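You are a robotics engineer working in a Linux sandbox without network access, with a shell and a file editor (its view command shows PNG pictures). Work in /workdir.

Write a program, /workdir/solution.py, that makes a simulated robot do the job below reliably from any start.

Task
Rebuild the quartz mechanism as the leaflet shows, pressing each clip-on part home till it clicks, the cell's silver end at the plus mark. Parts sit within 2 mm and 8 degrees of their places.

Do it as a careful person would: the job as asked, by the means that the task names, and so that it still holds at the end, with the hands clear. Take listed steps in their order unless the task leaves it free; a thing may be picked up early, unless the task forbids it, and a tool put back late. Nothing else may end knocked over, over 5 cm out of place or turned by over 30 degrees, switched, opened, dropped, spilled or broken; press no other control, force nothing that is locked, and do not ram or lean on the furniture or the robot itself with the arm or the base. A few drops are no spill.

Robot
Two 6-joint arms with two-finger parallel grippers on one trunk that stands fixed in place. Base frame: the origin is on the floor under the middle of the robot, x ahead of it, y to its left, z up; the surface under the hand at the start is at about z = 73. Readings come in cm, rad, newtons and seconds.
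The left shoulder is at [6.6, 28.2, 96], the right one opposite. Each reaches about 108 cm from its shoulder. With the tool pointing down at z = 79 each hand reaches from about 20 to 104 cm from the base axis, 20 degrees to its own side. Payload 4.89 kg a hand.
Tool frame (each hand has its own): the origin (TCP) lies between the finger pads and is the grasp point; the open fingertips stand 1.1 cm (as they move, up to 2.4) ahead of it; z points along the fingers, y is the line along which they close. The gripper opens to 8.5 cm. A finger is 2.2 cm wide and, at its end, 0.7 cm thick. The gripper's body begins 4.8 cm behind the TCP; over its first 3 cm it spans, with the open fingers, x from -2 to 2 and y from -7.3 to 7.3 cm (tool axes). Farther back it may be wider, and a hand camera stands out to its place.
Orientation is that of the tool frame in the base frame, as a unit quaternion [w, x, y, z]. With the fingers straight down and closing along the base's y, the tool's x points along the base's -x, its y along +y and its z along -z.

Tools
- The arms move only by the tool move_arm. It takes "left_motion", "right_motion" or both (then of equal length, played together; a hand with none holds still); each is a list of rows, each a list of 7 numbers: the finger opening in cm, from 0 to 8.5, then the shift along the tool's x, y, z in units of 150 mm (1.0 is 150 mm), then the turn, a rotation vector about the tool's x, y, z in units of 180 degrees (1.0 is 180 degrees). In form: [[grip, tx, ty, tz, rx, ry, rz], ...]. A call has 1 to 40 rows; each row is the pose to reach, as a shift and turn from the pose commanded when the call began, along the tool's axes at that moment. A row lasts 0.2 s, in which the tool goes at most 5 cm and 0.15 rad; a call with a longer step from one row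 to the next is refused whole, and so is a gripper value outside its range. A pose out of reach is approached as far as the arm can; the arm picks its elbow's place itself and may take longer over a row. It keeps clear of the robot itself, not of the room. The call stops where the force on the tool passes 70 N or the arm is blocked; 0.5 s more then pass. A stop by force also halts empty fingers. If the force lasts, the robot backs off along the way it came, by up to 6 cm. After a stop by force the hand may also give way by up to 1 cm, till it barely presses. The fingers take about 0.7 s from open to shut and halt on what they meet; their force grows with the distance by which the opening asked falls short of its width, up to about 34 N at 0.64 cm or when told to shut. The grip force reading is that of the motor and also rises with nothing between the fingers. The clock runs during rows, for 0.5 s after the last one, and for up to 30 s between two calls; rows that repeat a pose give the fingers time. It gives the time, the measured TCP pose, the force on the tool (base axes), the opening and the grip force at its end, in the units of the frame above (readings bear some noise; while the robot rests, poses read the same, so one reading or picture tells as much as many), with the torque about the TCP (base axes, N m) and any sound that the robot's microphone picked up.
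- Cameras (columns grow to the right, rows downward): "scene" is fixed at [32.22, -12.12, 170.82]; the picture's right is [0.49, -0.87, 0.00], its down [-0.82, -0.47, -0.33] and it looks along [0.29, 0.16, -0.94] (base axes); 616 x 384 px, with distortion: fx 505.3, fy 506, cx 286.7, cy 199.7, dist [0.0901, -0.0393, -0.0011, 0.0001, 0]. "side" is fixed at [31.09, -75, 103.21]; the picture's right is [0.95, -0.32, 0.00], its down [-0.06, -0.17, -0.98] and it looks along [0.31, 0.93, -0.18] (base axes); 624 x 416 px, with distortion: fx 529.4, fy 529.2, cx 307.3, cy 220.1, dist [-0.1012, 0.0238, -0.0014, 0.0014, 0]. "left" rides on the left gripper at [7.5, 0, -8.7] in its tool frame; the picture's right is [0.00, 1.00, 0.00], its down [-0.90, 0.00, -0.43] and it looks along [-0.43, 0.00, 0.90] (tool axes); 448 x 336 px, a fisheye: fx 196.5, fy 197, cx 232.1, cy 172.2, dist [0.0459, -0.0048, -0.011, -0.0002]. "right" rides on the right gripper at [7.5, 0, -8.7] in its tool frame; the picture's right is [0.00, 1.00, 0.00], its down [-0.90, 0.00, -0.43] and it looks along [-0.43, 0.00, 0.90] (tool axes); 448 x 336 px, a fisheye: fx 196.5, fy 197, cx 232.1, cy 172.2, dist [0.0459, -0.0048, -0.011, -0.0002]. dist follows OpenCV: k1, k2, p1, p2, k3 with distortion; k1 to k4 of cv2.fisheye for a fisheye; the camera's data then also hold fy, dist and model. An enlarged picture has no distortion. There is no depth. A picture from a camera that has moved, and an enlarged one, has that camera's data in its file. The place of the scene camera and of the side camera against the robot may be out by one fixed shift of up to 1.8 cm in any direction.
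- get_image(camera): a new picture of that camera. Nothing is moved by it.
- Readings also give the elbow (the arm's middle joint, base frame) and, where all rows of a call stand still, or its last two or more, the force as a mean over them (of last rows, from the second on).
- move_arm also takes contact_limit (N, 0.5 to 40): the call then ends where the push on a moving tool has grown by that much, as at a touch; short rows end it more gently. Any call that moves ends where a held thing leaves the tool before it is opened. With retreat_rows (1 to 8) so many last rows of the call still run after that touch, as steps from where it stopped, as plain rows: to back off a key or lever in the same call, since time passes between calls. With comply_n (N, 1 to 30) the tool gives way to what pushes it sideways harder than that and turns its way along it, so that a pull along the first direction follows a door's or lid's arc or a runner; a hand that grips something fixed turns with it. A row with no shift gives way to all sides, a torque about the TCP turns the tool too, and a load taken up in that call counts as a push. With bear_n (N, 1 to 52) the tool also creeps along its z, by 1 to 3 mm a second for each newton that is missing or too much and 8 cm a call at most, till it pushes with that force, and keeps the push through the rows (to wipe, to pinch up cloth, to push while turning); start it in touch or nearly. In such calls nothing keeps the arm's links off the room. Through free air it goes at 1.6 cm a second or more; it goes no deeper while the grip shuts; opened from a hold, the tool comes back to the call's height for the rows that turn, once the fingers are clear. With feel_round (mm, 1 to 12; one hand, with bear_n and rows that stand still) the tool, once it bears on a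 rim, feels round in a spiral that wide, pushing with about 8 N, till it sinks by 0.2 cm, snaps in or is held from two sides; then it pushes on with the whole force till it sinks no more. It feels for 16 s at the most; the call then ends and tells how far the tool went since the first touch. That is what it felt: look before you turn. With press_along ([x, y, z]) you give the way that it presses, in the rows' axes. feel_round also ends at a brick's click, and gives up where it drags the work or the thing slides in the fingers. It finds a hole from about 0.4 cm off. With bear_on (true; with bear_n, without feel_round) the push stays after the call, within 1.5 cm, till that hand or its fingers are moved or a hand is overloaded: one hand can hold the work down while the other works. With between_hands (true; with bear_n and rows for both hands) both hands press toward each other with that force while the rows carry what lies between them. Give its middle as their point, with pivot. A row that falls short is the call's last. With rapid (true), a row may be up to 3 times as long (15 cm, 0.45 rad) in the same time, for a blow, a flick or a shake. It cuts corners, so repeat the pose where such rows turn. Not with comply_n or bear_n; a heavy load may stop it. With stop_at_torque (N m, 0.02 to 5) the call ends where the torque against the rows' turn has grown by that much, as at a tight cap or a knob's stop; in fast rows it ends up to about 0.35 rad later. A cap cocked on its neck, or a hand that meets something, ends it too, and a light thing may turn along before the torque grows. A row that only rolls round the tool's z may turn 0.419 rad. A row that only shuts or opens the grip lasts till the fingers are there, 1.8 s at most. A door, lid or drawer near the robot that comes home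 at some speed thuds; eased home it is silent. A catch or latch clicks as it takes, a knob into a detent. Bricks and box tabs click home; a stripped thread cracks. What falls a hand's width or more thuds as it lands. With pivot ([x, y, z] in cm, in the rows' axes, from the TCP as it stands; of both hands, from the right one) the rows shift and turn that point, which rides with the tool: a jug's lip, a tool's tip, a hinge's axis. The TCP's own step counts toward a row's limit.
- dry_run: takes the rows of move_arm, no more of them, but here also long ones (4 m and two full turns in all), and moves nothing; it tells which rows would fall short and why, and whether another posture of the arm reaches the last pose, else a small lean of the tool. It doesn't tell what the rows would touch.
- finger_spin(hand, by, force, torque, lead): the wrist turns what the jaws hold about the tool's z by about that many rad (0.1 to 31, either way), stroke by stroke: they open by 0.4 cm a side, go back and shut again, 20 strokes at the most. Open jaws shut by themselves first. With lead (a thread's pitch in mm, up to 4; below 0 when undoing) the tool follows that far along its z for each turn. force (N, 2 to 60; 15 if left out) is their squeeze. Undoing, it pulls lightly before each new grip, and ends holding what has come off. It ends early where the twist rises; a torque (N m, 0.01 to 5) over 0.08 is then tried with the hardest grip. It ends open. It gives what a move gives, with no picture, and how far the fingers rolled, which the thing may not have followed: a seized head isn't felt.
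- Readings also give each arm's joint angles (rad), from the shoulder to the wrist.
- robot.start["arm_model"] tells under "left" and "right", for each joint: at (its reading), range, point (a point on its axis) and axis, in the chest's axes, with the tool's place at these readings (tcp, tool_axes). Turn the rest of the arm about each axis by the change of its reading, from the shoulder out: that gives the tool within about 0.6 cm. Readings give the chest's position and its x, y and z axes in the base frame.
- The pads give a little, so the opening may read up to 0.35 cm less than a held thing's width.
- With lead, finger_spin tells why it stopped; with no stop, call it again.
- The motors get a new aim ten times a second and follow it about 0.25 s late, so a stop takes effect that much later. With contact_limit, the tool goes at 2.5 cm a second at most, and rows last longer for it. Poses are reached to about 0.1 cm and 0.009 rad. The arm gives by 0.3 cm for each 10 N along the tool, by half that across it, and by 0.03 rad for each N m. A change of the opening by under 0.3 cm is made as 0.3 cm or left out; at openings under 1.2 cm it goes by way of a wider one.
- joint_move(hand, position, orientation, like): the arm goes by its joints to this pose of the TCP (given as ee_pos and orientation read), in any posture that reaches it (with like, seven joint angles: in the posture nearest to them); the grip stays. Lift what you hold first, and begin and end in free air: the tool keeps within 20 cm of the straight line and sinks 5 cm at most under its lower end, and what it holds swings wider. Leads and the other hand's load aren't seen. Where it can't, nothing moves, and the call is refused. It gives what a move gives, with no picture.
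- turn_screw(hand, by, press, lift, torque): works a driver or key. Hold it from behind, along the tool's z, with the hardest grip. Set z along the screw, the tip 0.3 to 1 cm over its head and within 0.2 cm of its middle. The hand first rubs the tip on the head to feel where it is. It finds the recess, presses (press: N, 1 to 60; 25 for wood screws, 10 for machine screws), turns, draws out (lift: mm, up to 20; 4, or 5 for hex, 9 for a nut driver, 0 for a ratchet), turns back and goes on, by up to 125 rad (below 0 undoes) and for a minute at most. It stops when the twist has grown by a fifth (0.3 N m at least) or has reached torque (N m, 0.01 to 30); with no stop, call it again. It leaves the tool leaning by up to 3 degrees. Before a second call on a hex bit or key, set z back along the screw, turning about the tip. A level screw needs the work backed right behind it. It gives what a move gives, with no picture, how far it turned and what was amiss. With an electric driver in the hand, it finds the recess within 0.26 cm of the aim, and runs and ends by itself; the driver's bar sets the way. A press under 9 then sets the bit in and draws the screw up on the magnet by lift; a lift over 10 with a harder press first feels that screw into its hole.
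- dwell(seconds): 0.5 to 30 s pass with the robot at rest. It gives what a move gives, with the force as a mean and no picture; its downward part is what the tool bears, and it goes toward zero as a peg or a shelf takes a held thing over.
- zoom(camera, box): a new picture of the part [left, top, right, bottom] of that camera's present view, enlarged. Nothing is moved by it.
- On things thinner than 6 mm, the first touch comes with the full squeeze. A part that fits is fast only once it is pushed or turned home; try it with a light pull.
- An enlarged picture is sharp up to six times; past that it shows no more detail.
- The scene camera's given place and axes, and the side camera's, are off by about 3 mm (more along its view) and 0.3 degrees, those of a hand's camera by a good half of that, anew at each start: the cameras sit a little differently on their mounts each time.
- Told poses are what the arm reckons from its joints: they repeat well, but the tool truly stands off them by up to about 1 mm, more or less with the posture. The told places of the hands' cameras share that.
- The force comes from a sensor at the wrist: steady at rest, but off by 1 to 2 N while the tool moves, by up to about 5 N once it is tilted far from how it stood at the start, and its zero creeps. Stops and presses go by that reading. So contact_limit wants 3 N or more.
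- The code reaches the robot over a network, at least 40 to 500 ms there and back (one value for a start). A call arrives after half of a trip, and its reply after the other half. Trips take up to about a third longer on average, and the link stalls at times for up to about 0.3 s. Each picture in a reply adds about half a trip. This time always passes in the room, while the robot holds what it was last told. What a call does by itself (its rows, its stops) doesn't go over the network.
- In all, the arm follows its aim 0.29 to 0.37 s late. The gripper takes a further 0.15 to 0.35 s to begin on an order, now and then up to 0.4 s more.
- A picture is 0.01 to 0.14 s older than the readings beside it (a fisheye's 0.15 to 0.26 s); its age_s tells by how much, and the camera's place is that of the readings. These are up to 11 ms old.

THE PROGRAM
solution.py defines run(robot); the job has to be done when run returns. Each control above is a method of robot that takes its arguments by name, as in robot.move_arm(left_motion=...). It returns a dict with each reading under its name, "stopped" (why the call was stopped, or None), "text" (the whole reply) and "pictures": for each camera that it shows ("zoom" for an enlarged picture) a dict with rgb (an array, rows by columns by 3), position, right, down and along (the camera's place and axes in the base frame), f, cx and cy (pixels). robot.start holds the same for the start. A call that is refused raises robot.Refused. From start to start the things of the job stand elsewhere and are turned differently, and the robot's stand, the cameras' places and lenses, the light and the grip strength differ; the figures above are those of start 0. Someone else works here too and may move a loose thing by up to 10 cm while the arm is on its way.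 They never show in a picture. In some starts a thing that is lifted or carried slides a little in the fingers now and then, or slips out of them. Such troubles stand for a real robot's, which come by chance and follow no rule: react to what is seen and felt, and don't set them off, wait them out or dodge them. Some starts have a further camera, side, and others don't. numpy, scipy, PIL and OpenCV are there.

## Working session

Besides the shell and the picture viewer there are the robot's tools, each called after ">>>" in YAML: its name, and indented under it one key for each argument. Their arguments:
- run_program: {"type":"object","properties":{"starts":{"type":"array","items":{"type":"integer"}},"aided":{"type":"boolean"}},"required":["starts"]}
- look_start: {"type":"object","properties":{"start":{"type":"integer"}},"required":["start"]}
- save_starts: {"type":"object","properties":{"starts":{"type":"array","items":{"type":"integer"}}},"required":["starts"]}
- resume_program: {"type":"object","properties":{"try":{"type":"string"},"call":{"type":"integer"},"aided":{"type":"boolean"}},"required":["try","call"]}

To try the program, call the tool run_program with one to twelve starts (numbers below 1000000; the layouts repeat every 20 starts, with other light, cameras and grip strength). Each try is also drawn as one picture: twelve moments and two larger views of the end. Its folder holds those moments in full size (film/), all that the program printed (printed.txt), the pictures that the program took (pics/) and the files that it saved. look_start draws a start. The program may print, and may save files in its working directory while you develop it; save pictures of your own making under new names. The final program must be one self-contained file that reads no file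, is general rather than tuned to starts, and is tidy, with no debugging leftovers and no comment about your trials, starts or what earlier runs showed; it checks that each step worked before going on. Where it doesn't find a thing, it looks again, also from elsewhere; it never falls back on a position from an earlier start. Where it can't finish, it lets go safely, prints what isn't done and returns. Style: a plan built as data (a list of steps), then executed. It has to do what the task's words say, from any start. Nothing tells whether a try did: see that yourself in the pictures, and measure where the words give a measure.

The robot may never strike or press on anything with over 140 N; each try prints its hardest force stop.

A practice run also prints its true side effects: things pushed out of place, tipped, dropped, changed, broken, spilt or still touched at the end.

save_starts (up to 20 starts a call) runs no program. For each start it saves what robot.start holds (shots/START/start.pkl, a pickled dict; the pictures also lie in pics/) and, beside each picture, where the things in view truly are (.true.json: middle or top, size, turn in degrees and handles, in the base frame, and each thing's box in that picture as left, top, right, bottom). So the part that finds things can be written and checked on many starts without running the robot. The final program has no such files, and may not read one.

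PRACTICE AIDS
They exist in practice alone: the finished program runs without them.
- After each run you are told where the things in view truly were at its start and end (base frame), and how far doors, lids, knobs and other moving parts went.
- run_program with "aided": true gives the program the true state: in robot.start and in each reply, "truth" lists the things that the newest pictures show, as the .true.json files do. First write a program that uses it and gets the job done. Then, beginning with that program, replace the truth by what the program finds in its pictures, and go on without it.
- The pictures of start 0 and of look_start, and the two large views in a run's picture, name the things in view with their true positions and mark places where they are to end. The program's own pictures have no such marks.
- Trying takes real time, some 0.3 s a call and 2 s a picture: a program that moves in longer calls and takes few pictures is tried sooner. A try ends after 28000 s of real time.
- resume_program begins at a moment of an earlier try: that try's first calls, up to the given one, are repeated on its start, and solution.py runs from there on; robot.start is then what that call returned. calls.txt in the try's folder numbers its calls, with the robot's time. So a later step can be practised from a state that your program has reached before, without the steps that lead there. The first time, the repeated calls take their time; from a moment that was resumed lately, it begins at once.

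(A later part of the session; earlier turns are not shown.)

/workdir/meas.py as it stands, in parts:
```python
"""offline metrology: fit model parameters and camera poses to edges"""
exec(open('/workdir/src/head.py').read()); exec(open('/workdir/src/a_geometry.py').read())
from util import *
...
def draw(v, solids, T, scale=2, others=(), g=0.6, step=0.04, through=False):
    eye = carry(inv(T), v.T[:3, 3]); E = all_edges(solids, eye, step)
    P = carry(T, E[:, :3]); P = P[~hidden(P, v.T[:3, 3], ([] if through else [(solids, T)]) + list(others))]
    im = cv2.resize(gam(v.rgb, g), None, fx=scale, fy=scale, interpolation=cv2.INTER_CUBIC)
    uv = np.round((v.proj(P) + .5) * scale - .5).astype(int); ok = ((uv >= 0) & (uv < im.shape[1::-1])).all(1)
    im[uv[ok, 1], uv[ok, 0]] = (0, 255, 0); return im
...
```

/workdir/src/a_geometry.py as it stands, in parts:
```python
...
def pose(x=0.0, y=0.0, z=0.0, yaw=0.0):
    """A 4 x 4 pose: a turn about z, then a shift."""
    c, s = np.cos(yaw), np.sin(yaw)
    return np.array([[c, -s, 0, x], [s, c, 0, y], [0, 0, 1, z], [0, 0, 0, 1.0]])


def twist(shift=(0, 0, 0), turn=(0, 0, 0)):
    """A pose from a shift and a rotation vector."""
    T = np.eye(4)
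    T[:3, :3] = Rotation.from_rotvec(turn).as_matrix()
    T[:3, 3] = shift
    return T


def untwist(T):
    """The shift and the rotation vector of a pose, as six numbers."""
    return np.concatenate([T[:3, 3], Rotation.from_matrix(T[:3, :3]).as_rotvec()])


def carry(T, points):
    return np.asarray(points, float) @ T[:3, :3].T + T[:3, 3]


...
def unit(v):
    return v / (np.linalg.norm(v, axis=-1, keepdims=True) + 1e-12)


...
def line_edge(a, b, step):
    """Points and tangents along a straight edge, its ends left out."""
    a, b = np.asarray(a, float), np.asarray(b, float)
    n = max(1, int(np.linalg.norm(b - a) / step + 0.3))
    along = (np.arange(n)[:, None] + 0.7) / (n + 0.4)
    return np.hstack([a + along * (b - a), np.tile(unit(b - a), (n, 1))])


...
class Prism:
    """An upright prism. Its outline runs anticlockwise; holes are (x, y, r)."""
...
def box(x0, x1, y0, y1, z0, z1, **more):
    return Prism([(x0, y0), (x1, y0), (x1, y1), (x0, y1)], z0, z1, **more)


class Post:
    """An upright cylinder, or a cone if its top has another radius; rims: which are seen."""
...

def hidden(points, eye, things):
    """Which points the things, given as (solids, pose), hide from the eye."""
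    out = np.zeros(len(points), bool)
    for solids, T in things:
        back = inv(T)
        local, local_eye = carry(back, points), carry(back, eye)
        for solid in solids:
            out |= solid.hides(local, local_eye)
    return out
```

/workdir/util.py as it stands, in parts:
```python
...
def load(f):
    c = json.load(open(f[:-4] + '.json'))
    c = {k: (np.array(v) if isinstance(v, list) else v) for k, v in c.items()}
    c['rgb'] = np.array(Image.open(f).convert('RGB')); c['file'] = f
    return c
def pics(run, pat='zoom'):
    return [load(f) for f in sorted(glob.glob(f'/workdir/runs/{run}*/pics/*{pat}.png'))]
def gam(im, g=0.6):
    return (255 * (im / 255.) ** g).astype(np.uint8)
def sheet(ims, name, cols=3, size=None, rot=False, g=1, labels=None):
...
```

View /workdir/v/a.png

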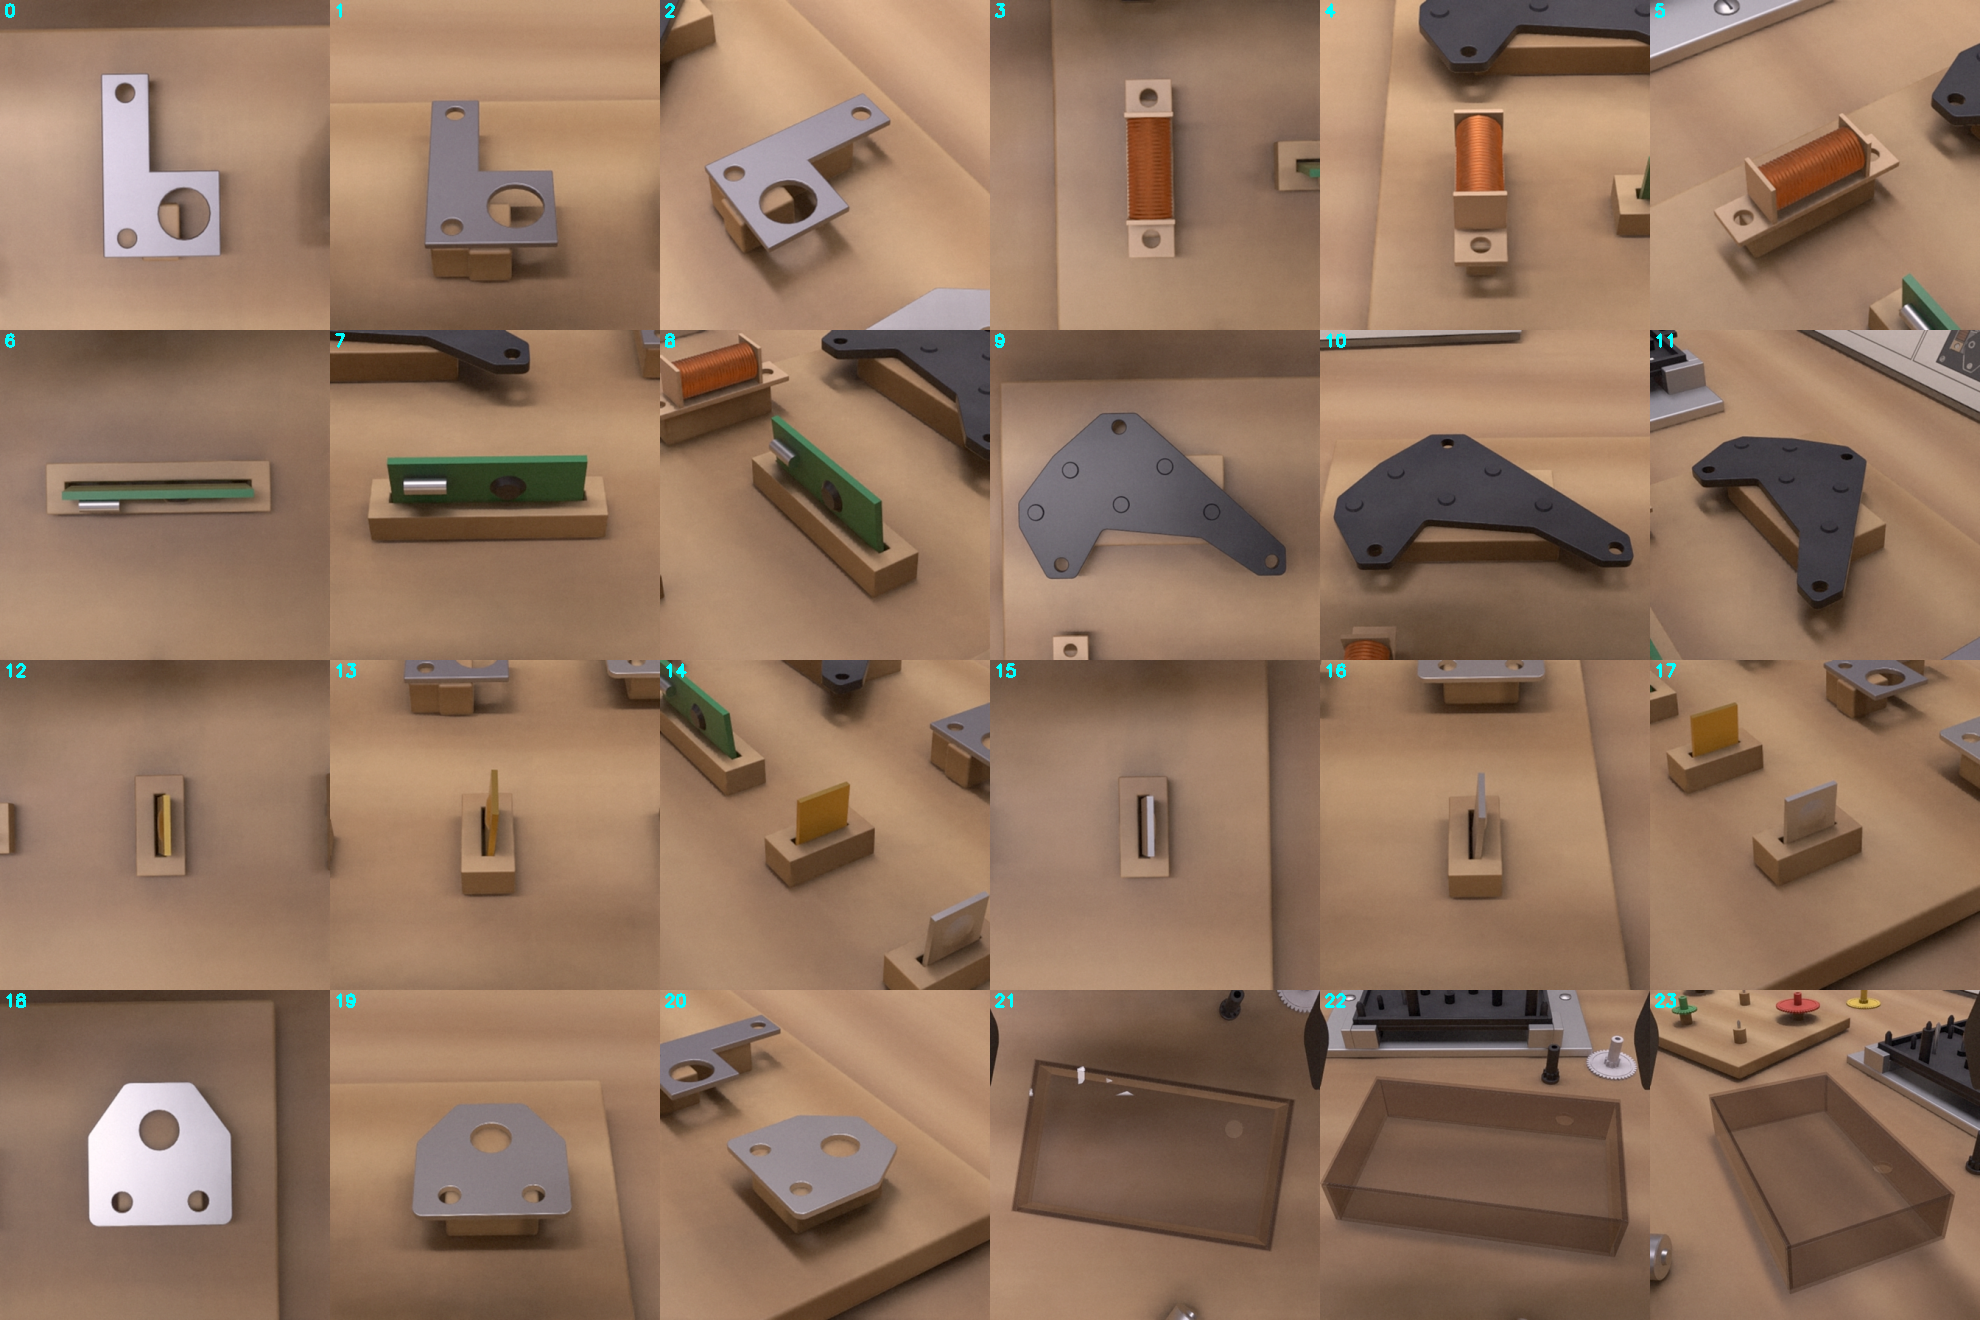

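```bash
cd /workdir && mkdir -p dev && cat > src/b_models.py <<'E'
# ---------------------------------------------------------------- shapes, in cm
# The housing's frame: x to the plus mark, y to the cell, z up from its floor.

def peg(x, y, r, z0, z1, tip=0.05):
    return [Post(x, y, r, z0, z1 - 0.21, rims=(0,)), Post(x, y, r, z1 - 0.21, z1, top=tip, rims=(1,))]


def socket(x0, x1, y0, y1, wall_x, wall_y):
    return [box(x0 - wall_x, x1 + wall_x, y0 - wall_y, y1 + wall_y, 0, 0.485),
            box(x0, x1, y0, y1, 0.485, 0.485)]


ARBORS = {"rotor": (-2.7, -2.5, 0.0), "white gear": (-1.7, -1.309, 0.294),
          "yellow gear": (-0.269, -2.309, 0.514), "blue gear": (0.992, -1.248, 0.735),
          "red gear": (2.302, -2.558, 0.956), "green gear": (2.9, -0.337, 0.956)}
PILLARS = [(-2.0, -4.0), (4.0, -4.0), (-0.3, -0.1)]
FLOOR_HEIGHT = 1.47
RIM = 0.39


def housing_shape():
    arm, bar = 0.357, 0.07
    plus = np.array([(arm, -bar), (arm, bar), (bar, bar)])
    plus = np.vstack([plus @ pose(yaw=k * np.pi / 2)[:2, :2].T for k in range(4)])
    shape = [box(-5.04, 5.04, -4.752, 4.836, RIM, RIM), box(-4.813, 4.813, -4.525, 4.609, RIM, RIM),
             box(-4.813, 4.813, 0.95, 1.106, 0, 0.4), box(-1.39, 1.39, 4.836, 5.867, 0, 0),
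             Prism(plus + (3.897, 3.428), 0, 0), box(-4.242, -3.58, 3.469, 3.787, 0, 0)]
    shape += socket(-2.653, 1.253, 0.534, 0.789, 0.19, 0.166)
    for name, (x, y, z) in ARBORS.items():
        shape += peg(x, y, 0.122, z, 3.4 if name == "green gear" else 1.8, 0.04)
        shape += [Post(x, y, 0.28, 0, z)] if z else []
    for x, y in PILLARS:
        shape += [Post(x, y, 0.3, 0, 1.935)] + peg(x, y, 0.147, 1.935, 2.365)
    shape += peg(-3.9, -3.0, 0.149, 0, 0.814) + peg(-3.9, 0.05, 0.149, 0, 0.814)
    for side in (-1, 1):
        shape += peg(side * 4.63, -4.33, 0.197, 0, 1.1, 0.08) + peg(side * 4.63, 0.73, 0.197, 0, 1.1, 0.08)
        shape += peg(side * 0.8, 5.397, 0.175, 0, 0.604)
        shape += socket(*sorted((side * 2.583, side * 2.801)), 2.709, 3.993, 0.185, 0.202)
        clip = sorted((side * 1.514, side * 1.888))
        shape += [box(*clip, 2.314, 2.576, 0, 1.245), box(*clip, 4.126, 4.389, 0, 1.245),
                  box(*clip, 2.576, 4.126, 0, 0.49)]
    return shape


def gear_shape(teeth, tip, root, height, pinion):
    angles = (np.arange(teeth)[:, None] + [-0.4, -0.17, 0.17, 0.4]) * 2 * np.pi / teeth
    outline = np.dstack([np.cos(angles), np.sin(angles)]) * np.array([root, tip, tip, root])[:, None]
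    shape = [Prism(outline.reshape(-1, 2), 0, 0.15, foot=False),
             Post(0, 0, 0.28, 0.4 if pinion else 0.15, height, bore=0.14, rims=(1,))]
    return shape


BRIDGE = [(-2.4, -4.4), (-1.6, -4.4), (-0.8, -3), (2, -3.3), (3.6, -4.4), (4.4, -4.4), (4.4, -3.6),
          (0.2, 0.3), (-0.8, 0.3), (-2.2, -0.9), (-3.2, -2.2), (-3.2, -2.9)]
BRIDGE_MIDDLE = np.array([0.0, -2.05])


def bridge_shape():
    holes = [(*(at - BRIDGE_MIDDLE), 0.2) for at in np.array(PILLARS)]
    bumps = [Post(*(at[:2] - BRIDGE_MIDDLE), 0.24, 0.266, 0.296, rims=(1,))
             for at in np.array(list(ARBORS.values())[:5])]
    return [Prism(BRIDGE - BRIDGE_MIDDLE, 0, 0.266, holes)] + bumps


HOUSING = housing_shape()
SHAPES = {
    "stator plate": [Prism([(-0.476, -1.906), (1.939, -1.906), (1.939, -0.148), (0.482, -0.148),
                            (0.482, 1.94), (-0.476, 1.94)], 0, 0.145,
                           [(0, -1.525, 0.211), (0, 1.525, 0.211), (1.2, -1.025, 0.554)])],
    "rotor": [Post(0, 0, 0.453, 0, 0.184), Post(0, 0, 0.38, 0.184, 0.5, rims=()),
              Post(0, 0, 0.28, 0.5, 1.85, bore=0.14, rims=(1,))],
    "copper coil": [box(-0.486, 0.486, -1.917, 1.917, 0, 0.148, holes=[(0, -1.525, 0.2), (0, 1.525, 0.2)]),
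                    box(-0.5, 0.5, 1.047, 1.138, 0.148, 1.248), box(-0.5, 0.5, -1.138, -1.047, 0.148, 1.248)],
    "circuit card": [box(-1.9, 1.9, -0.083, 0.083, 0, 1.85)],
    "white gear": gear_shape(40, 1.26, 1.12, 1.57, True),
    "yellow gear": gear_shape(46, 1.46, 1.3, 1.36, True),
    "blue gear": gear_shape(43, 1.36, 1.2, 1.13, True),
    "red gear": gear_shape(49, 1.56, 1.41, 0.91, False),
    "green gear": gear_shape(25, 0.86, 0.71, 0.91, False),
    "bridge plate": bridge_shape(),
    "silver contact": [box(-0.064, 0.064, -0.6, 0.6, 0, 1.8)],
    "gold contact": [box(-0.064, 0.064, -0.6, 0.6, 0, 1.8)],
    "smoky cover": [box(-5.03, 5.03, -2.94, 2.94, 0, 2.2, holes=[(2.9, 1.46, 0.3)])],
    "hanger plate": [Prism([(-1.5, -0.5), (1.5, -0.5), (1.5, 1.4), (0.7, 2.5), (-0.7, 2.5), (-1.5, 1.4)],
                           0, 0.135, [(-0.8, 0, 0.224), (0.8, 0, 0.224), (0, 1.5, 0.425)])],
    "setting wheel": [Post(0, 0, 0.75, 0, 1.0), Post(0, 0, 0.75, 1.0, 1.13, top=0.65, rims=(1,))],
    "red cell": [Lying(Post(0, 0, 0.72, -2.42, 1.364), 0.72), Lying(Post(0, 0, 0.72, 1.364, 2.42, rims=(1,)), 0.72),
                 Lying(Post(0, 0, 0.266, 2.42, 2.525), 0.72)],
}

# The hand's frame is the tool's, turned upright: z up, x toward the camera.
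UPRIGHT = np.diag([1.0, -1, -1, 1])
PAD_HALF, PAD_THICK, PAD_LONG = 1.1, 0.75, 3.75


def tip_depth(gap):
    """How far below the hand's origin the fingers end; they swing on links."""
    return np.sqrt(5.715 ** 2 - (gap / 2 - 0.6) ** 2) - 3.283


def finger_shape(gap):
    z, shape = -tip_depth(gap), []
    for side in (-1, 1):
        span = lambda a, b: sorted((side * (gap / 2 + a), side * (gap / 2 + b)))
        shape += [box(-PAD_HALF, PAD_HALF, *span(0, PAD_THICK), z, z + PAD_LONG),
                  box(-0.8, 0.8, *span(PAD_THICK, 1.35), z + 0.6, z + PAD_LONG),
                  box(-1.4, 1.4, *span(0.4, 2.2), z + PAD_LONG, z + 8)]
    return shape
E
python3 - <<'E'
s=open('/workdir/src/a_geometry.py').read()
s=s.replace('''def hidden(points''','''class Lying:
    """A solid whose own z lies along x, at some height."""

    def __init__(self, solid, height):
        self.solid, self.T = solid, twist((0, 0, height), (0, np.pi / 2, 0))

    def edges(self, eye, step):
        found = self.solid.edges(carry(inv(self.T), eye), step)
        return np.hstack([carry(self.T, found[:, :3]), found[:, 3:] @ self.T[:3, :3].T])

    def hides(self, points, eye):
        return self.solid.hides(carry(inv(self.T), points), carry(inv(self.T), eye))


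class Lines:
    """Straight edges that hide nothing."""

    def __init__(self, ends):
        self.ends = ends

    def edges(self, eye, step):
        return np.vstack([line_edge(a, b, step) for a, b in self.ends])

    def hides(self, points, eye):
        return np.zeros(len(points), bool)


def hidden(points''')
open('/workdir/src/a_geometry.py','w').write(s)
E
cat > src/c_fitting.py <<'E'
# ---------------------------------------------------------------- fitting shapes to pictures

Fit = namedtuple("Fit", "pose support")
BINS = 8


class View:
    """A picture without distortion, and where its camera stood."""

    def __init__(self, picture, camera, shades=()):
        self.rgb, self.camera, self.shades = picture["rgb"], camera, list(shades)
        self.f, self.centre = picture["f"], np.array([picture["cx"], picture["cy"]])
        self.eye, self.size = camera[:3, 3], np.array(self.rgb.shape[1::-1])
        self.smooth = cv2.GaussianBlur(self.rgb.astype(np.float32), (0, 0), 0.7)

    def project(self, points):
        seen = carry(inv(self.camera), points)
        return self.f * seen[..., :2] / seen[..., 2:] + self.centre

    def on_level(self, pixels, z):
        """Where the lines of sight through these pixels meet a level plane."""
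        flat = (np.asarray(pixels, float) - self.centre) / self.f
        way = np.concatenate([flat, np.ones_like(flat[..., :1])], axis=-1) @ self.camera[:3, :3].T
        return self.eye + way * (z - self.eye[2]) / way[..., 2:]

    def inside(self, pixels, margin=0):
        return ((pixels > margin) & (pixels < self.size - 1 - margin)).all(axis=-1)

    def sample(self, pixels):
        return cv2.remap(self.smooth, pixels.astype(np.float32), None, cv2.INTER_CUBIC,
                         borderMode=cv2.BORDER_REPLICATE)

    def outline(self, shape, T, shades=(), spacing=5.0):
        """The shape's edges that this view sees, as points and tangents in the shape's frame."""
        step = spacing * norm(self.eye - T[:3, 3]) / self.f
        edges = np.vstack([solid.edges(carry(inv(T), self.eye), step) for solid in shape])
        edges = edges[self.inside(self.project(carry(T, edges[:, :3])), 6)]
        return edges[~hidden(carry(T, edges[:, :3]), self.eye, [(shape, T), *shades, *self.shades])]

    def trace(self, edges, T):
        """Pixels and normals of edges in the picture."""
        pixels = self.project(carry(T, edges[:, :3]))
        ahead = self.project(carry(T, edges[:, :3] + 1e-3 * edges[:, 3:]))
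        return pixels, unit(ahead - pixels)[:, ::-1] * [1, -1]

    def edge_offsets(self, pixels, normals, reach):
        """How far along each normal the picture has an edge, and how clear that is (0 to 1)."""
        steps = np.arange(-reach - 1, reach + 1.01, 0.5)
        across = pixels[:, None] + steps[None, :, None] * normals[:, None]
        along = normals[:, None, ::-1] * [-1, 1]
        profile = sum(self.sample(across + k * along) for k in (-1.5, 0, 1.5)) / 3
        slope, steps = norm(profile[:, 2:] - profile[:, :-2], axis=2), steps[2:-2]
        left, middle, right = slope[:, :-2], slope[:, 1:-1], slope[:, 2:]
        peaks = middle * (middle >= left) * (middle > right) * np.exp(-(steps / reach) ** 2)
        best = np.arange(len(peaks)), peaks.argmax(axis=1)
        a, b, c = left[best], middle[best], right[best]
        clear = np.clip((b / (profile.mean(axis=(1, 2)) + 20) - 0.03) / 0.12, 0, 1) * (peaks[best] > 0)
        return np.where(clear > 0, steps[best[1]] + 0.25 * (a - c) / (a - 2 * b + c - 1e-6), 0), clear

    def edge_maps(self, slack):
        """For each direction, how clearly an edge runs so within slack pixels of each pixel."""
        dx, dy = (cv2.Sobel(self.smooth, -1, *order) / 8 for order in ((1, 0), (0, 1)))
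        light = cv2.blur(self.smooth.mean(axis=2), (9, 9)) + 20
        angles = np.arange(BINS) * np.pi / BINS
        slopes = np.array([norm(np.cos(a) * dx + np.sin(a) * dy, axis=2) / light for a in angles])
        whole = slopes.max(axis=0) + 1e-6
        maps = (slopes / whole) ** 8 * whole ** 2 / (whole ** 2 + 0.05 ** 2)
        disc = cv2.getStructuringElement(cv2.MORPH_ELLIPSE, (2 * slack + 1,) * 2)
        maps = [cv2.GaussianBlur(cv2.dilate(m.astype(np.float32), disc), (0, 0), 1.0) for m in maps]
        return [m - cv2.blur(m, (41, 41)) / 2 for m in maps]


def search(shape, poses, view, radius, shades=(), slack=1):
    """Each pose, shifted on its level by up to radius to where it matches best; the best first."""
    span = int(np.ceil(radius * view.f / norm(view.eye - poses[0][:3, 3])))
    maps = [np.pad(m, span) for m in view.edge_maps(slack)]
    found = []
    for T in poses:
        edges = view.outline(shape, T, shades)
        if len(edges) < 8:
            continue
        pixels, normals = view.trace(edges[::1 + len(edges) // 250], T)
        bins = np.round(np.arctan2(normals[:, 1], normals[:, 0]) * BINS / np.pi).astype(int) % BINS
        score = sum(maps[k][v:v + 2 * span + 1, u:u + 2 * span + 1]
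                    for k, (u, v) in zip(bins, np.round(pixels).astype(int))) / len(bins)
        shift = np.array(np.unravel_index(score.argmax(), score.shape))[::-1] - span
        middle = carry(T, edges[:, :3].mean(axis=0))
        moved = view.on_level(view.project(middle) + shift, middle[2]) - middle
        found.append(Fit(twist(moved) @ T, float(score.max())))
    return sorted(found, key=lambda match: -match.support)


def fit(shape, T, views, play, shades=(), reaches=(6, 4, 3, 2.5, 2, 2), prior=None, frame=None):
    """The pose at which the shape's edges lie on the pictures'.

    It may leave the prior pose by about play (three shifts, three turns), reckoned in the given
    frame. The support is the share of the edges that the pictures bear out.
    """
    prior = T if prior is None else prior
    frame = prior if frame is None else frame
    local = inv(frame) @ prior
    state, stiffness = untwist(inv(frame) @ T @ inv(local)), np.maximum(play, 1e-5) ** -2.0
    for count, reach in enumerate(reaches):
        if count % 3 == 0:
            outlines = [(view, view.outline(shape, T, shades)) for view in views]
            outlines = [(view, edges) for view, edges in outlines if len(edges)]
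        if not outlines:
            return Fit(T, 0.0)
        slopes, offsets, clear = [], [], []
        for view, edges in outlines:
            pixels, normals = view.trace(edges, T)
            seen = carry(inv(view.camera) @ T, edges[:, :3])
            pull = np.column_stack([normals, -(normals * seen[:, :2]).sum(axis=1) / seen[:, 2]])
            pull = view.f / seen[:, 2:] * pull @ view.camera[:3, :3].T @ frame[:3, :3]
            lever = carry(inv(frame) @ T, edges[:, :3]) - state[:3]
            slopes.append(np.hstack([pull, np.cross(lever, pull)]))
            for kept, more in zip((offsets, clear), view.edge_offsets(pixels, normals, reach)):
                kept.append(more)
        slopes, offsets, clear = np.vstack(slopes), np.concatenate(offsets), np.concatenate(clear)
        change = np.zeros(6)
        for _ in range(4):
            weights = clear / (1 + ((offsets - slopes @ change) / (0.3 * reach)) ** 2) ** 2 / 4
            change = np.linalg.solve(slopes.T @ (slopes * weights[:, None]) + np.diag(stiffness),
                                     slopes.T @ (weights * offsets) - stiffness * state)
        state = state + change
        T = frame @ twist(state[:3], state[3:]) @ local
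    borne_out = np.minimum(3 * clear, 1) * (np.abs(offsets - slopes @ change) < 0.9)
    return Fit(T, float(borne_out.mean()))
E
cat > src/head.py <<'E'
from collections import namedtuple

import cv2
import numpy as np
from numpy.linalg import inv, norm
from scipy.spatial.transform import Rotation
E
cat > lib.py <<'E'
"""offline access to the program's modules"""
import glob as _g
for _f in ['/workdir/src/head.py']+sorted(_g.glob('/workdir/src/?_*.py')): exec(compile(open(_f).read(),_f,'exec'))
from util import *
def camT(c):
    T=np.eye(4); T[:3,:3]=Rotation.from_matrix(np.column_stack([c['right'],c['down'],c['along']])).as_matrix(); T[:3,3]=c['position']; return T
def overlay(v,items,scale=2,g=0.6,shades=()):
    im=cv2.resize(gam(v.rgb,g),None,fx=scale,fy=scale,interpolation=cv2.INTER_CUBIC)
    for k,(shape,T) in enumerate(items):
        E=v.outline(shape,T,shades,2.5)
        if not len(E): continue
        uv=np.round((v.trace(E,T)[0]+.5)*scale-.5).astype(int); im[uv[:,1],uv[:,0]]=[(0,255,0),(255,0,255),(0,255,255)][k%3]
    return im
E
cat > t1.py <<'E'
from lib import *
import pickle, meas
_,_,com=pickle.load(open('housing2.pkl','rb'))
P=pics('007'); out=[]
U=pose(50,-22,80,np.pi)
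for idx,g in (((4,),3),((5,),1.5),((2,3),6),((0,1),8.5)):
    vs=[meas.V(P[i]) for i in idx]
    for v in vs: v.T0=v.T0@twist(com[:3],com[3:]); v.T=v.T0.copy()
    U=pose(*(camT(P[idx[0]])[:3,3]+(7.54,-0.01,-8.69)),np.pi)
    def b(p):
        g,z0,L,th,st,h=(p[k] for k in ('g','z0','L','th','st','h')); e=[]
        for s in (-1,1):
            a,b_,c=s*g/2,s*(g/2+st),s*(g/2+th)
            e+=[((h,a,z0+L),(h,c,z0+L)),((h,b_,z0+.5),(h,b_,z0+L)),((h,c,z0+.5),(h,c,z0+L)),((-h,a,z0+L),(-h,b_,z0+L)),((h,a,z0+L),(-h,a,z0+L)),((-h,a,z0+1),(-h,a,z0+L)),((h,a,z0+p['r']),(h,c,z0+p['r']))]
        return [Lines(e)]
    par=dict(g=g,z0=-tip_depth(g),L=3.62,th=.72,st=.17,h=1.1,r=0.15)
    par,T,_,_=meas.fit(b,par,['g','z0','L','th','st','r'],vs,U,ks=(14,10,8,6,4,3,2,2),common=False,psig=(.1,.1,1e-5,1e-5,1e-5,.002),csig=(1e-5,1e-5),step=.05,parsig=.2)
    print(g,round(tip_depth(g),3),{k:round(float(v),3) for k,v in par.items()},untwist(inv(U)@T).round(3),'top',round(par['z0']+par['L'],3))
    out.append(meas.draw(vs[0],b(par),T))
sheet(out,'a',2,700,rot=True)
E
python3 t1.py
```

```text
rms 0.08 n 495 inl 0.99
3 2.361 {'g': 3.039, 'z0': -2.306, 'L': 3.611, 'th': 0.662, 'st': 0.158, 'h': 1.1, 'r': 0.214} [ 0.037 -0.012  0.    -0.     0.     0.   ] top 1.305
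rms 0.08 n 498 inl 0.99
1.5 2.43 {'g': 1.534, 'z0': -2.379, 'L': 3.608, 'th': 0.662, 'st': 0.158, 'h': 1.1, 'r': 0.213} [ 0.038 -0.012  0.    -0.     0.     0.   ] top 1.229
rms 0.09 n 485 inl 1.0
6 1.904 {'g': 6.035, 'z0': -1.838, 'L': 3.617, 'th': 0.662, 'st': 0.158, 'h': 1.1, 'r': 0.219} [ 0.043 -0.012  0.    -0.     0.     0.   ] top 1.779
rms 0.1 n 432 inl 1.0
8.5 1.115 {'g': 8.537, 'z0': -1.044, 'L': 3.624, 'th': 0.663, 'st': 0.158, 'h': 1.1, 'r': 0.217} [ 0.045 -0.013  0.    -0.     0.    -0.   ] top 2.58
```

View /workdir/v/a.png

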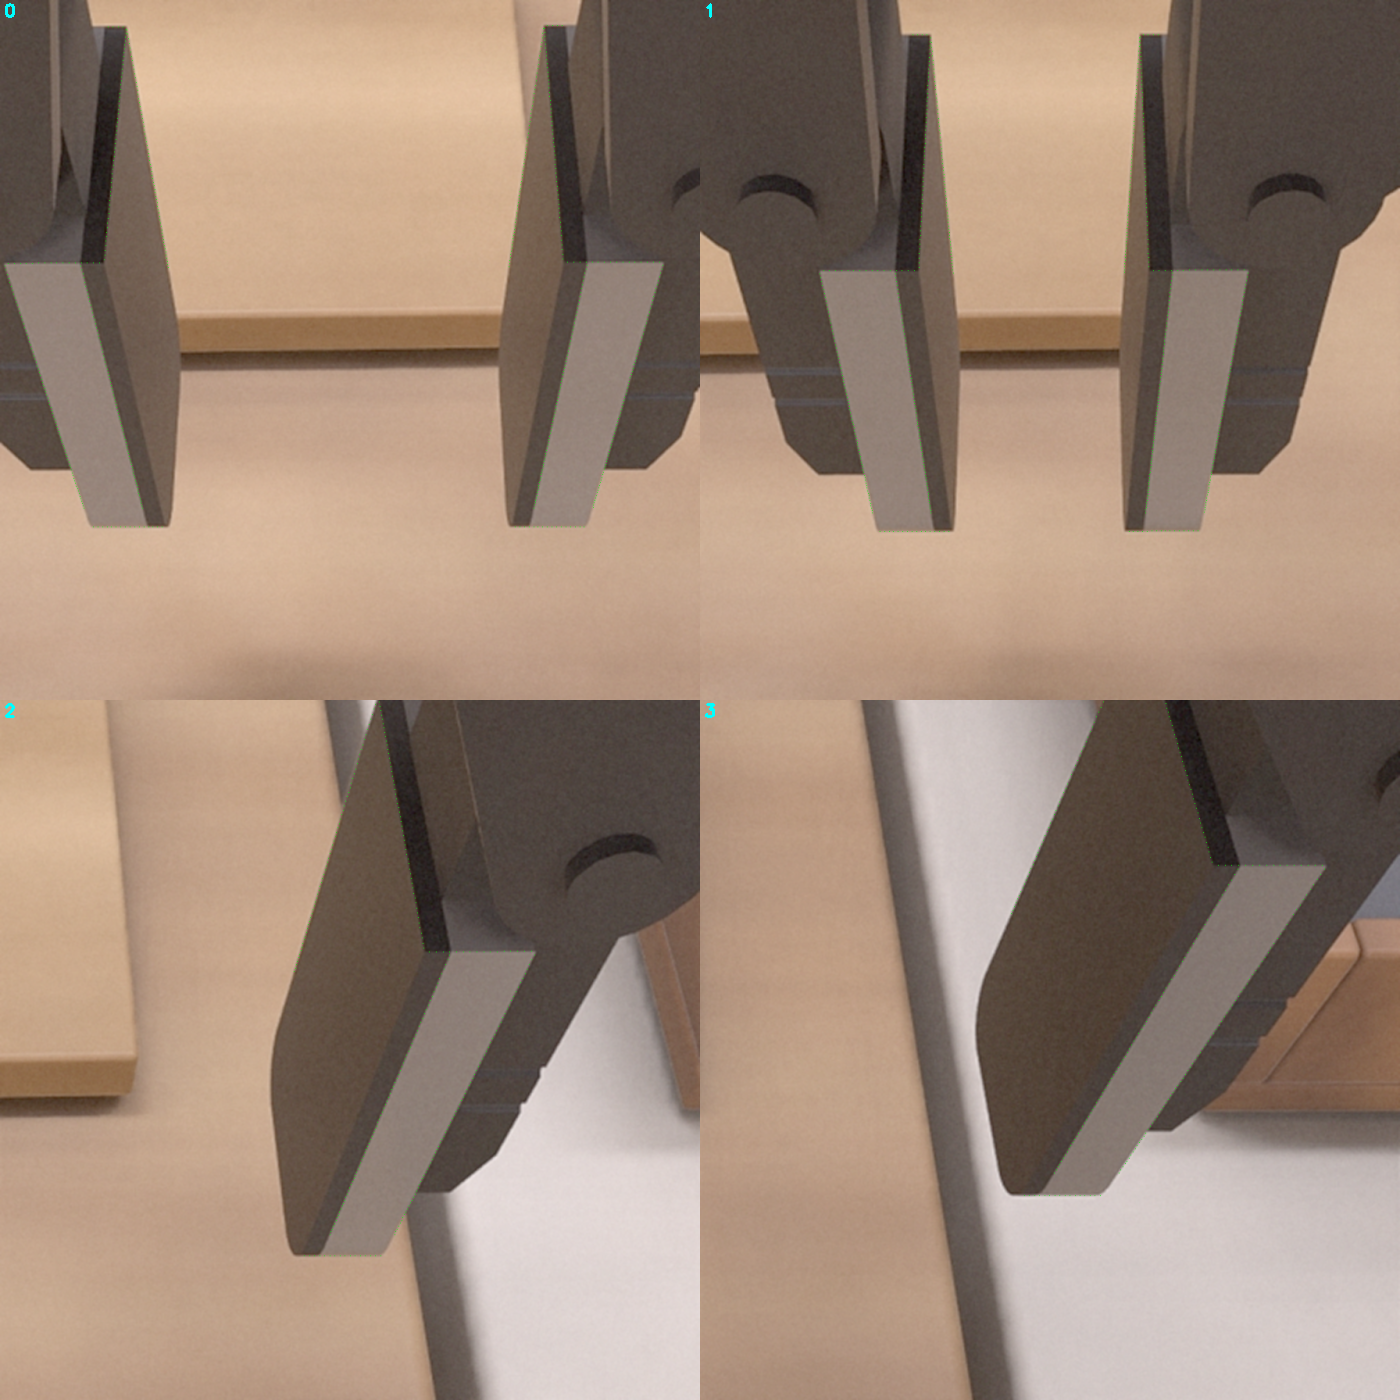

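```bash
cd /workdir && python3 - <<'E'
import pickle
st=pickle.load(open('shots/0/start.pkl','rb'))
print(st.keys()); 
for s in ('left','right'):
    m=st['arm_model'][s]; print(m.keys() if isinstance(m,dict) else m)
    print(str(m)[:1400])
print({k:v for k,v in st['pictures']['right'].items() if k!='rgb'})
E
head -8 runs/007*/printed.txt | cut -c1-300; grep -rh "joints allow" runs/*/printed.txt | head -3 | cut -c1-900
```

```text
dict_keys(['stopped', 'text', 'clock', 'left_ee_pos', 'left_orientation', 'left_contact_force', 'left_moment', 'left_finger_gap', 'left_gripper_force', 'left_joint angles', 'left_elbow', 'right_ee_pos', 'right_orientation', 'right_contact_force', 'right_moment', 'right_finger_gap', 'right_gripper_force', 'right_joint angles', 'right_elbow', 'chest position', 'chest axes', 'pictures', 'arm_model'])
dict_keys(['at', 'range', 'point', 'axis', 'slides', 'tcp', 'tool_axes'])
{'at': [-0.04468, 0.01955, 0.0, 1.83923, 1.86017, 1.5708, -0.04363], 'range': [[-2.96706, 2.96706], [-1.65806, 1.95477], [0.0, 0.0], [0.03491, 2.86234], [-1.15192, 4.76475], [-2.96706, 2.96706], [-3.05433, 3.05433]], 'point': [[6.0, 42.0, 0.0], [6.62, 28.21, 0.0], [6.62, 28.21, 0.0], [6.86, 41.34, 42.49], [44.41, 43.02, 31.36], [44.98, 30.33, 31.36], [54.98, 30.78, 21.37]], 'axis': [[0.0, 0.0, -1.0], [-0.0447, 0.999, 0.0], [0.0, 0.0, 0.0], [-0.0447, 0.999, 0.0], [0.0447, -0.999, 0.0], [0.999, 0.0447, 0.0013], [-0.0013, 0.0, 1.0]], 'slides': [False, False, False, False, False, False, False], 'tcp': [55.0, 30.78, 7.17], 'tool_axes': [[-1.0, -0.001, -0.0013], [-0.001, 1.0, 0.0], [0.0013, 0.0, -1.0]]}
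dict_keys(['at', 'range', 'point', 'axis', 'slides', 'tcp', 'tool_axes'])
{'at': [0.18012, 0.20159, 0.0, 1.5612, 1.76296, 1.57062, 0.17977], 'range': [[-2.96706, 2.96706], [-1.65806, 1.95477], [0.0, 0.0], [0.03491, 2.86234], [-1.15192, 4.76475], [-2.96706, 2.96706], [-3.05433, 3.05433]], 'point': [[6.0, -42.0, 0.0], [3.53, -28.42, 0.0], [3.53, -28.42, 0.0], [14.24, -39.79, 41.64], [52.1, -32.9, 34.16], [49.83, -20.4, 34.16], [59.67, -18.61, 24.16]], 'axis': [[0.0, 0.0, 1.0], [-0.1791, 0.9838, 0.0], [0.0, 0.0, 0.0], [-0.1791, 0.9838, 0.0], [0.1791, -0.9838, 0.0], [-0.9838, -0.1791, -0.0002], [0.0002, 0.0002, -1.0]], 'slides': [False, False, False, False, False, False, False], 'tcp': [59.67, -18.61, 9.96], 'tool_axes': [[-1.0, -0.0003, -0.0002], [-0.0003, 1.0, 0.0002], [0.0002, 0.0002, -1.0]]}
{'position': array([ 52.12, -18.6 , 114.65]), 'right': array([-1.3e-03,  1.0e+00,  2.0e-04]), 'down': array([0.9027, 0.0012, 0.4302]), 'along': array([ 4.302e-01,  7.000e-04, -9.027e-01]), 'f': 196.5, 'cx': 232.1, 'cy': 172.2, 'fy': 197.0, 'dist': array([ 0.0459, -0.0048, -0.011 , -0.0002]), 'model': 'fisheye', 'age_s': 0.179}
8.5 8.53
6 6.05
3 3.03
1.5 1.53
tan 1 (-0.3 -0.1 0.0) (-0.3 -0.3 0.0) (-0.3 -0.5 0.0) (-0.2 0.3 0.0) (-0.3 0.0 0.0) (-0.3 -0.2 0.0) (-0.3 -0.4 0.0) (0.7 0.1 0.0) (0.6 -0.3 0.1) (0.6 -0.5 0.1) (0.8 0.2 0.2) (0.8 -0.0 0.2) (0.8 -0.2 0.2) (0.8 -0.4 0.2) (0.8 -0.6 0.2) (0.6 0.4 0.1)
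tan -1 (0.5 0.6 0.0) (0.4 -0.2 0.2) (0.4 0.0 0.2) (0.4 0.2 0.2) (0.4 0.4 0.2) (0.4 0.6 0.2) (0.4 -0.3 0.0) (0.5 0.0 0.0) (0.4 0.1 0.0) (0.4 0.3 0.0) (0.5 -0.5 0.0) (0.5 -0.3 0.1)
rad 1 (0.3 -0.3 0.1) (0.1 -0.3 0.1) (-0.1 -0.3 0.1) (-0.3 -0.3 0.1) (0.7 -0.1 0.3) (0.5 -0.1 0.3) (0.3 -0.1 0.3) (0.1 -0.1 0.3) (0.8 -0.4 0.1) (0.6 -0.4 0.1) (0.4 -0.4 0.1) (0.2 -0.4 0.1) (-0.0 -0.4 0.1) (0.6 -0.4 0.2) (0.4 -0.4 0.2) (0.2 -0.4 0.2)
rad -1 (0.4 -0.4 0.2) (0.6 -0.4 0.2) (0.8 -0.4 0.2) (-0.0 -0.1 0.2) (0.2 -0.1 0.2) (0.4 -0.1 0.2) (0.6 -0.0 0.2) (0.8 -0.1 0.2) (0.1 -0.2 0.1) (0.3 -0.1 0.1) (0.6 -0.2 0.2) (0.8 -0.2 0.1)
right joints allow a turn about the tool's z of: [2.618, -3.491]
left joints allow a turn about the tool's z of: [1.047, -5.061]
right joints allow a turn about the tool's z of: [2.967, -3.142]
```

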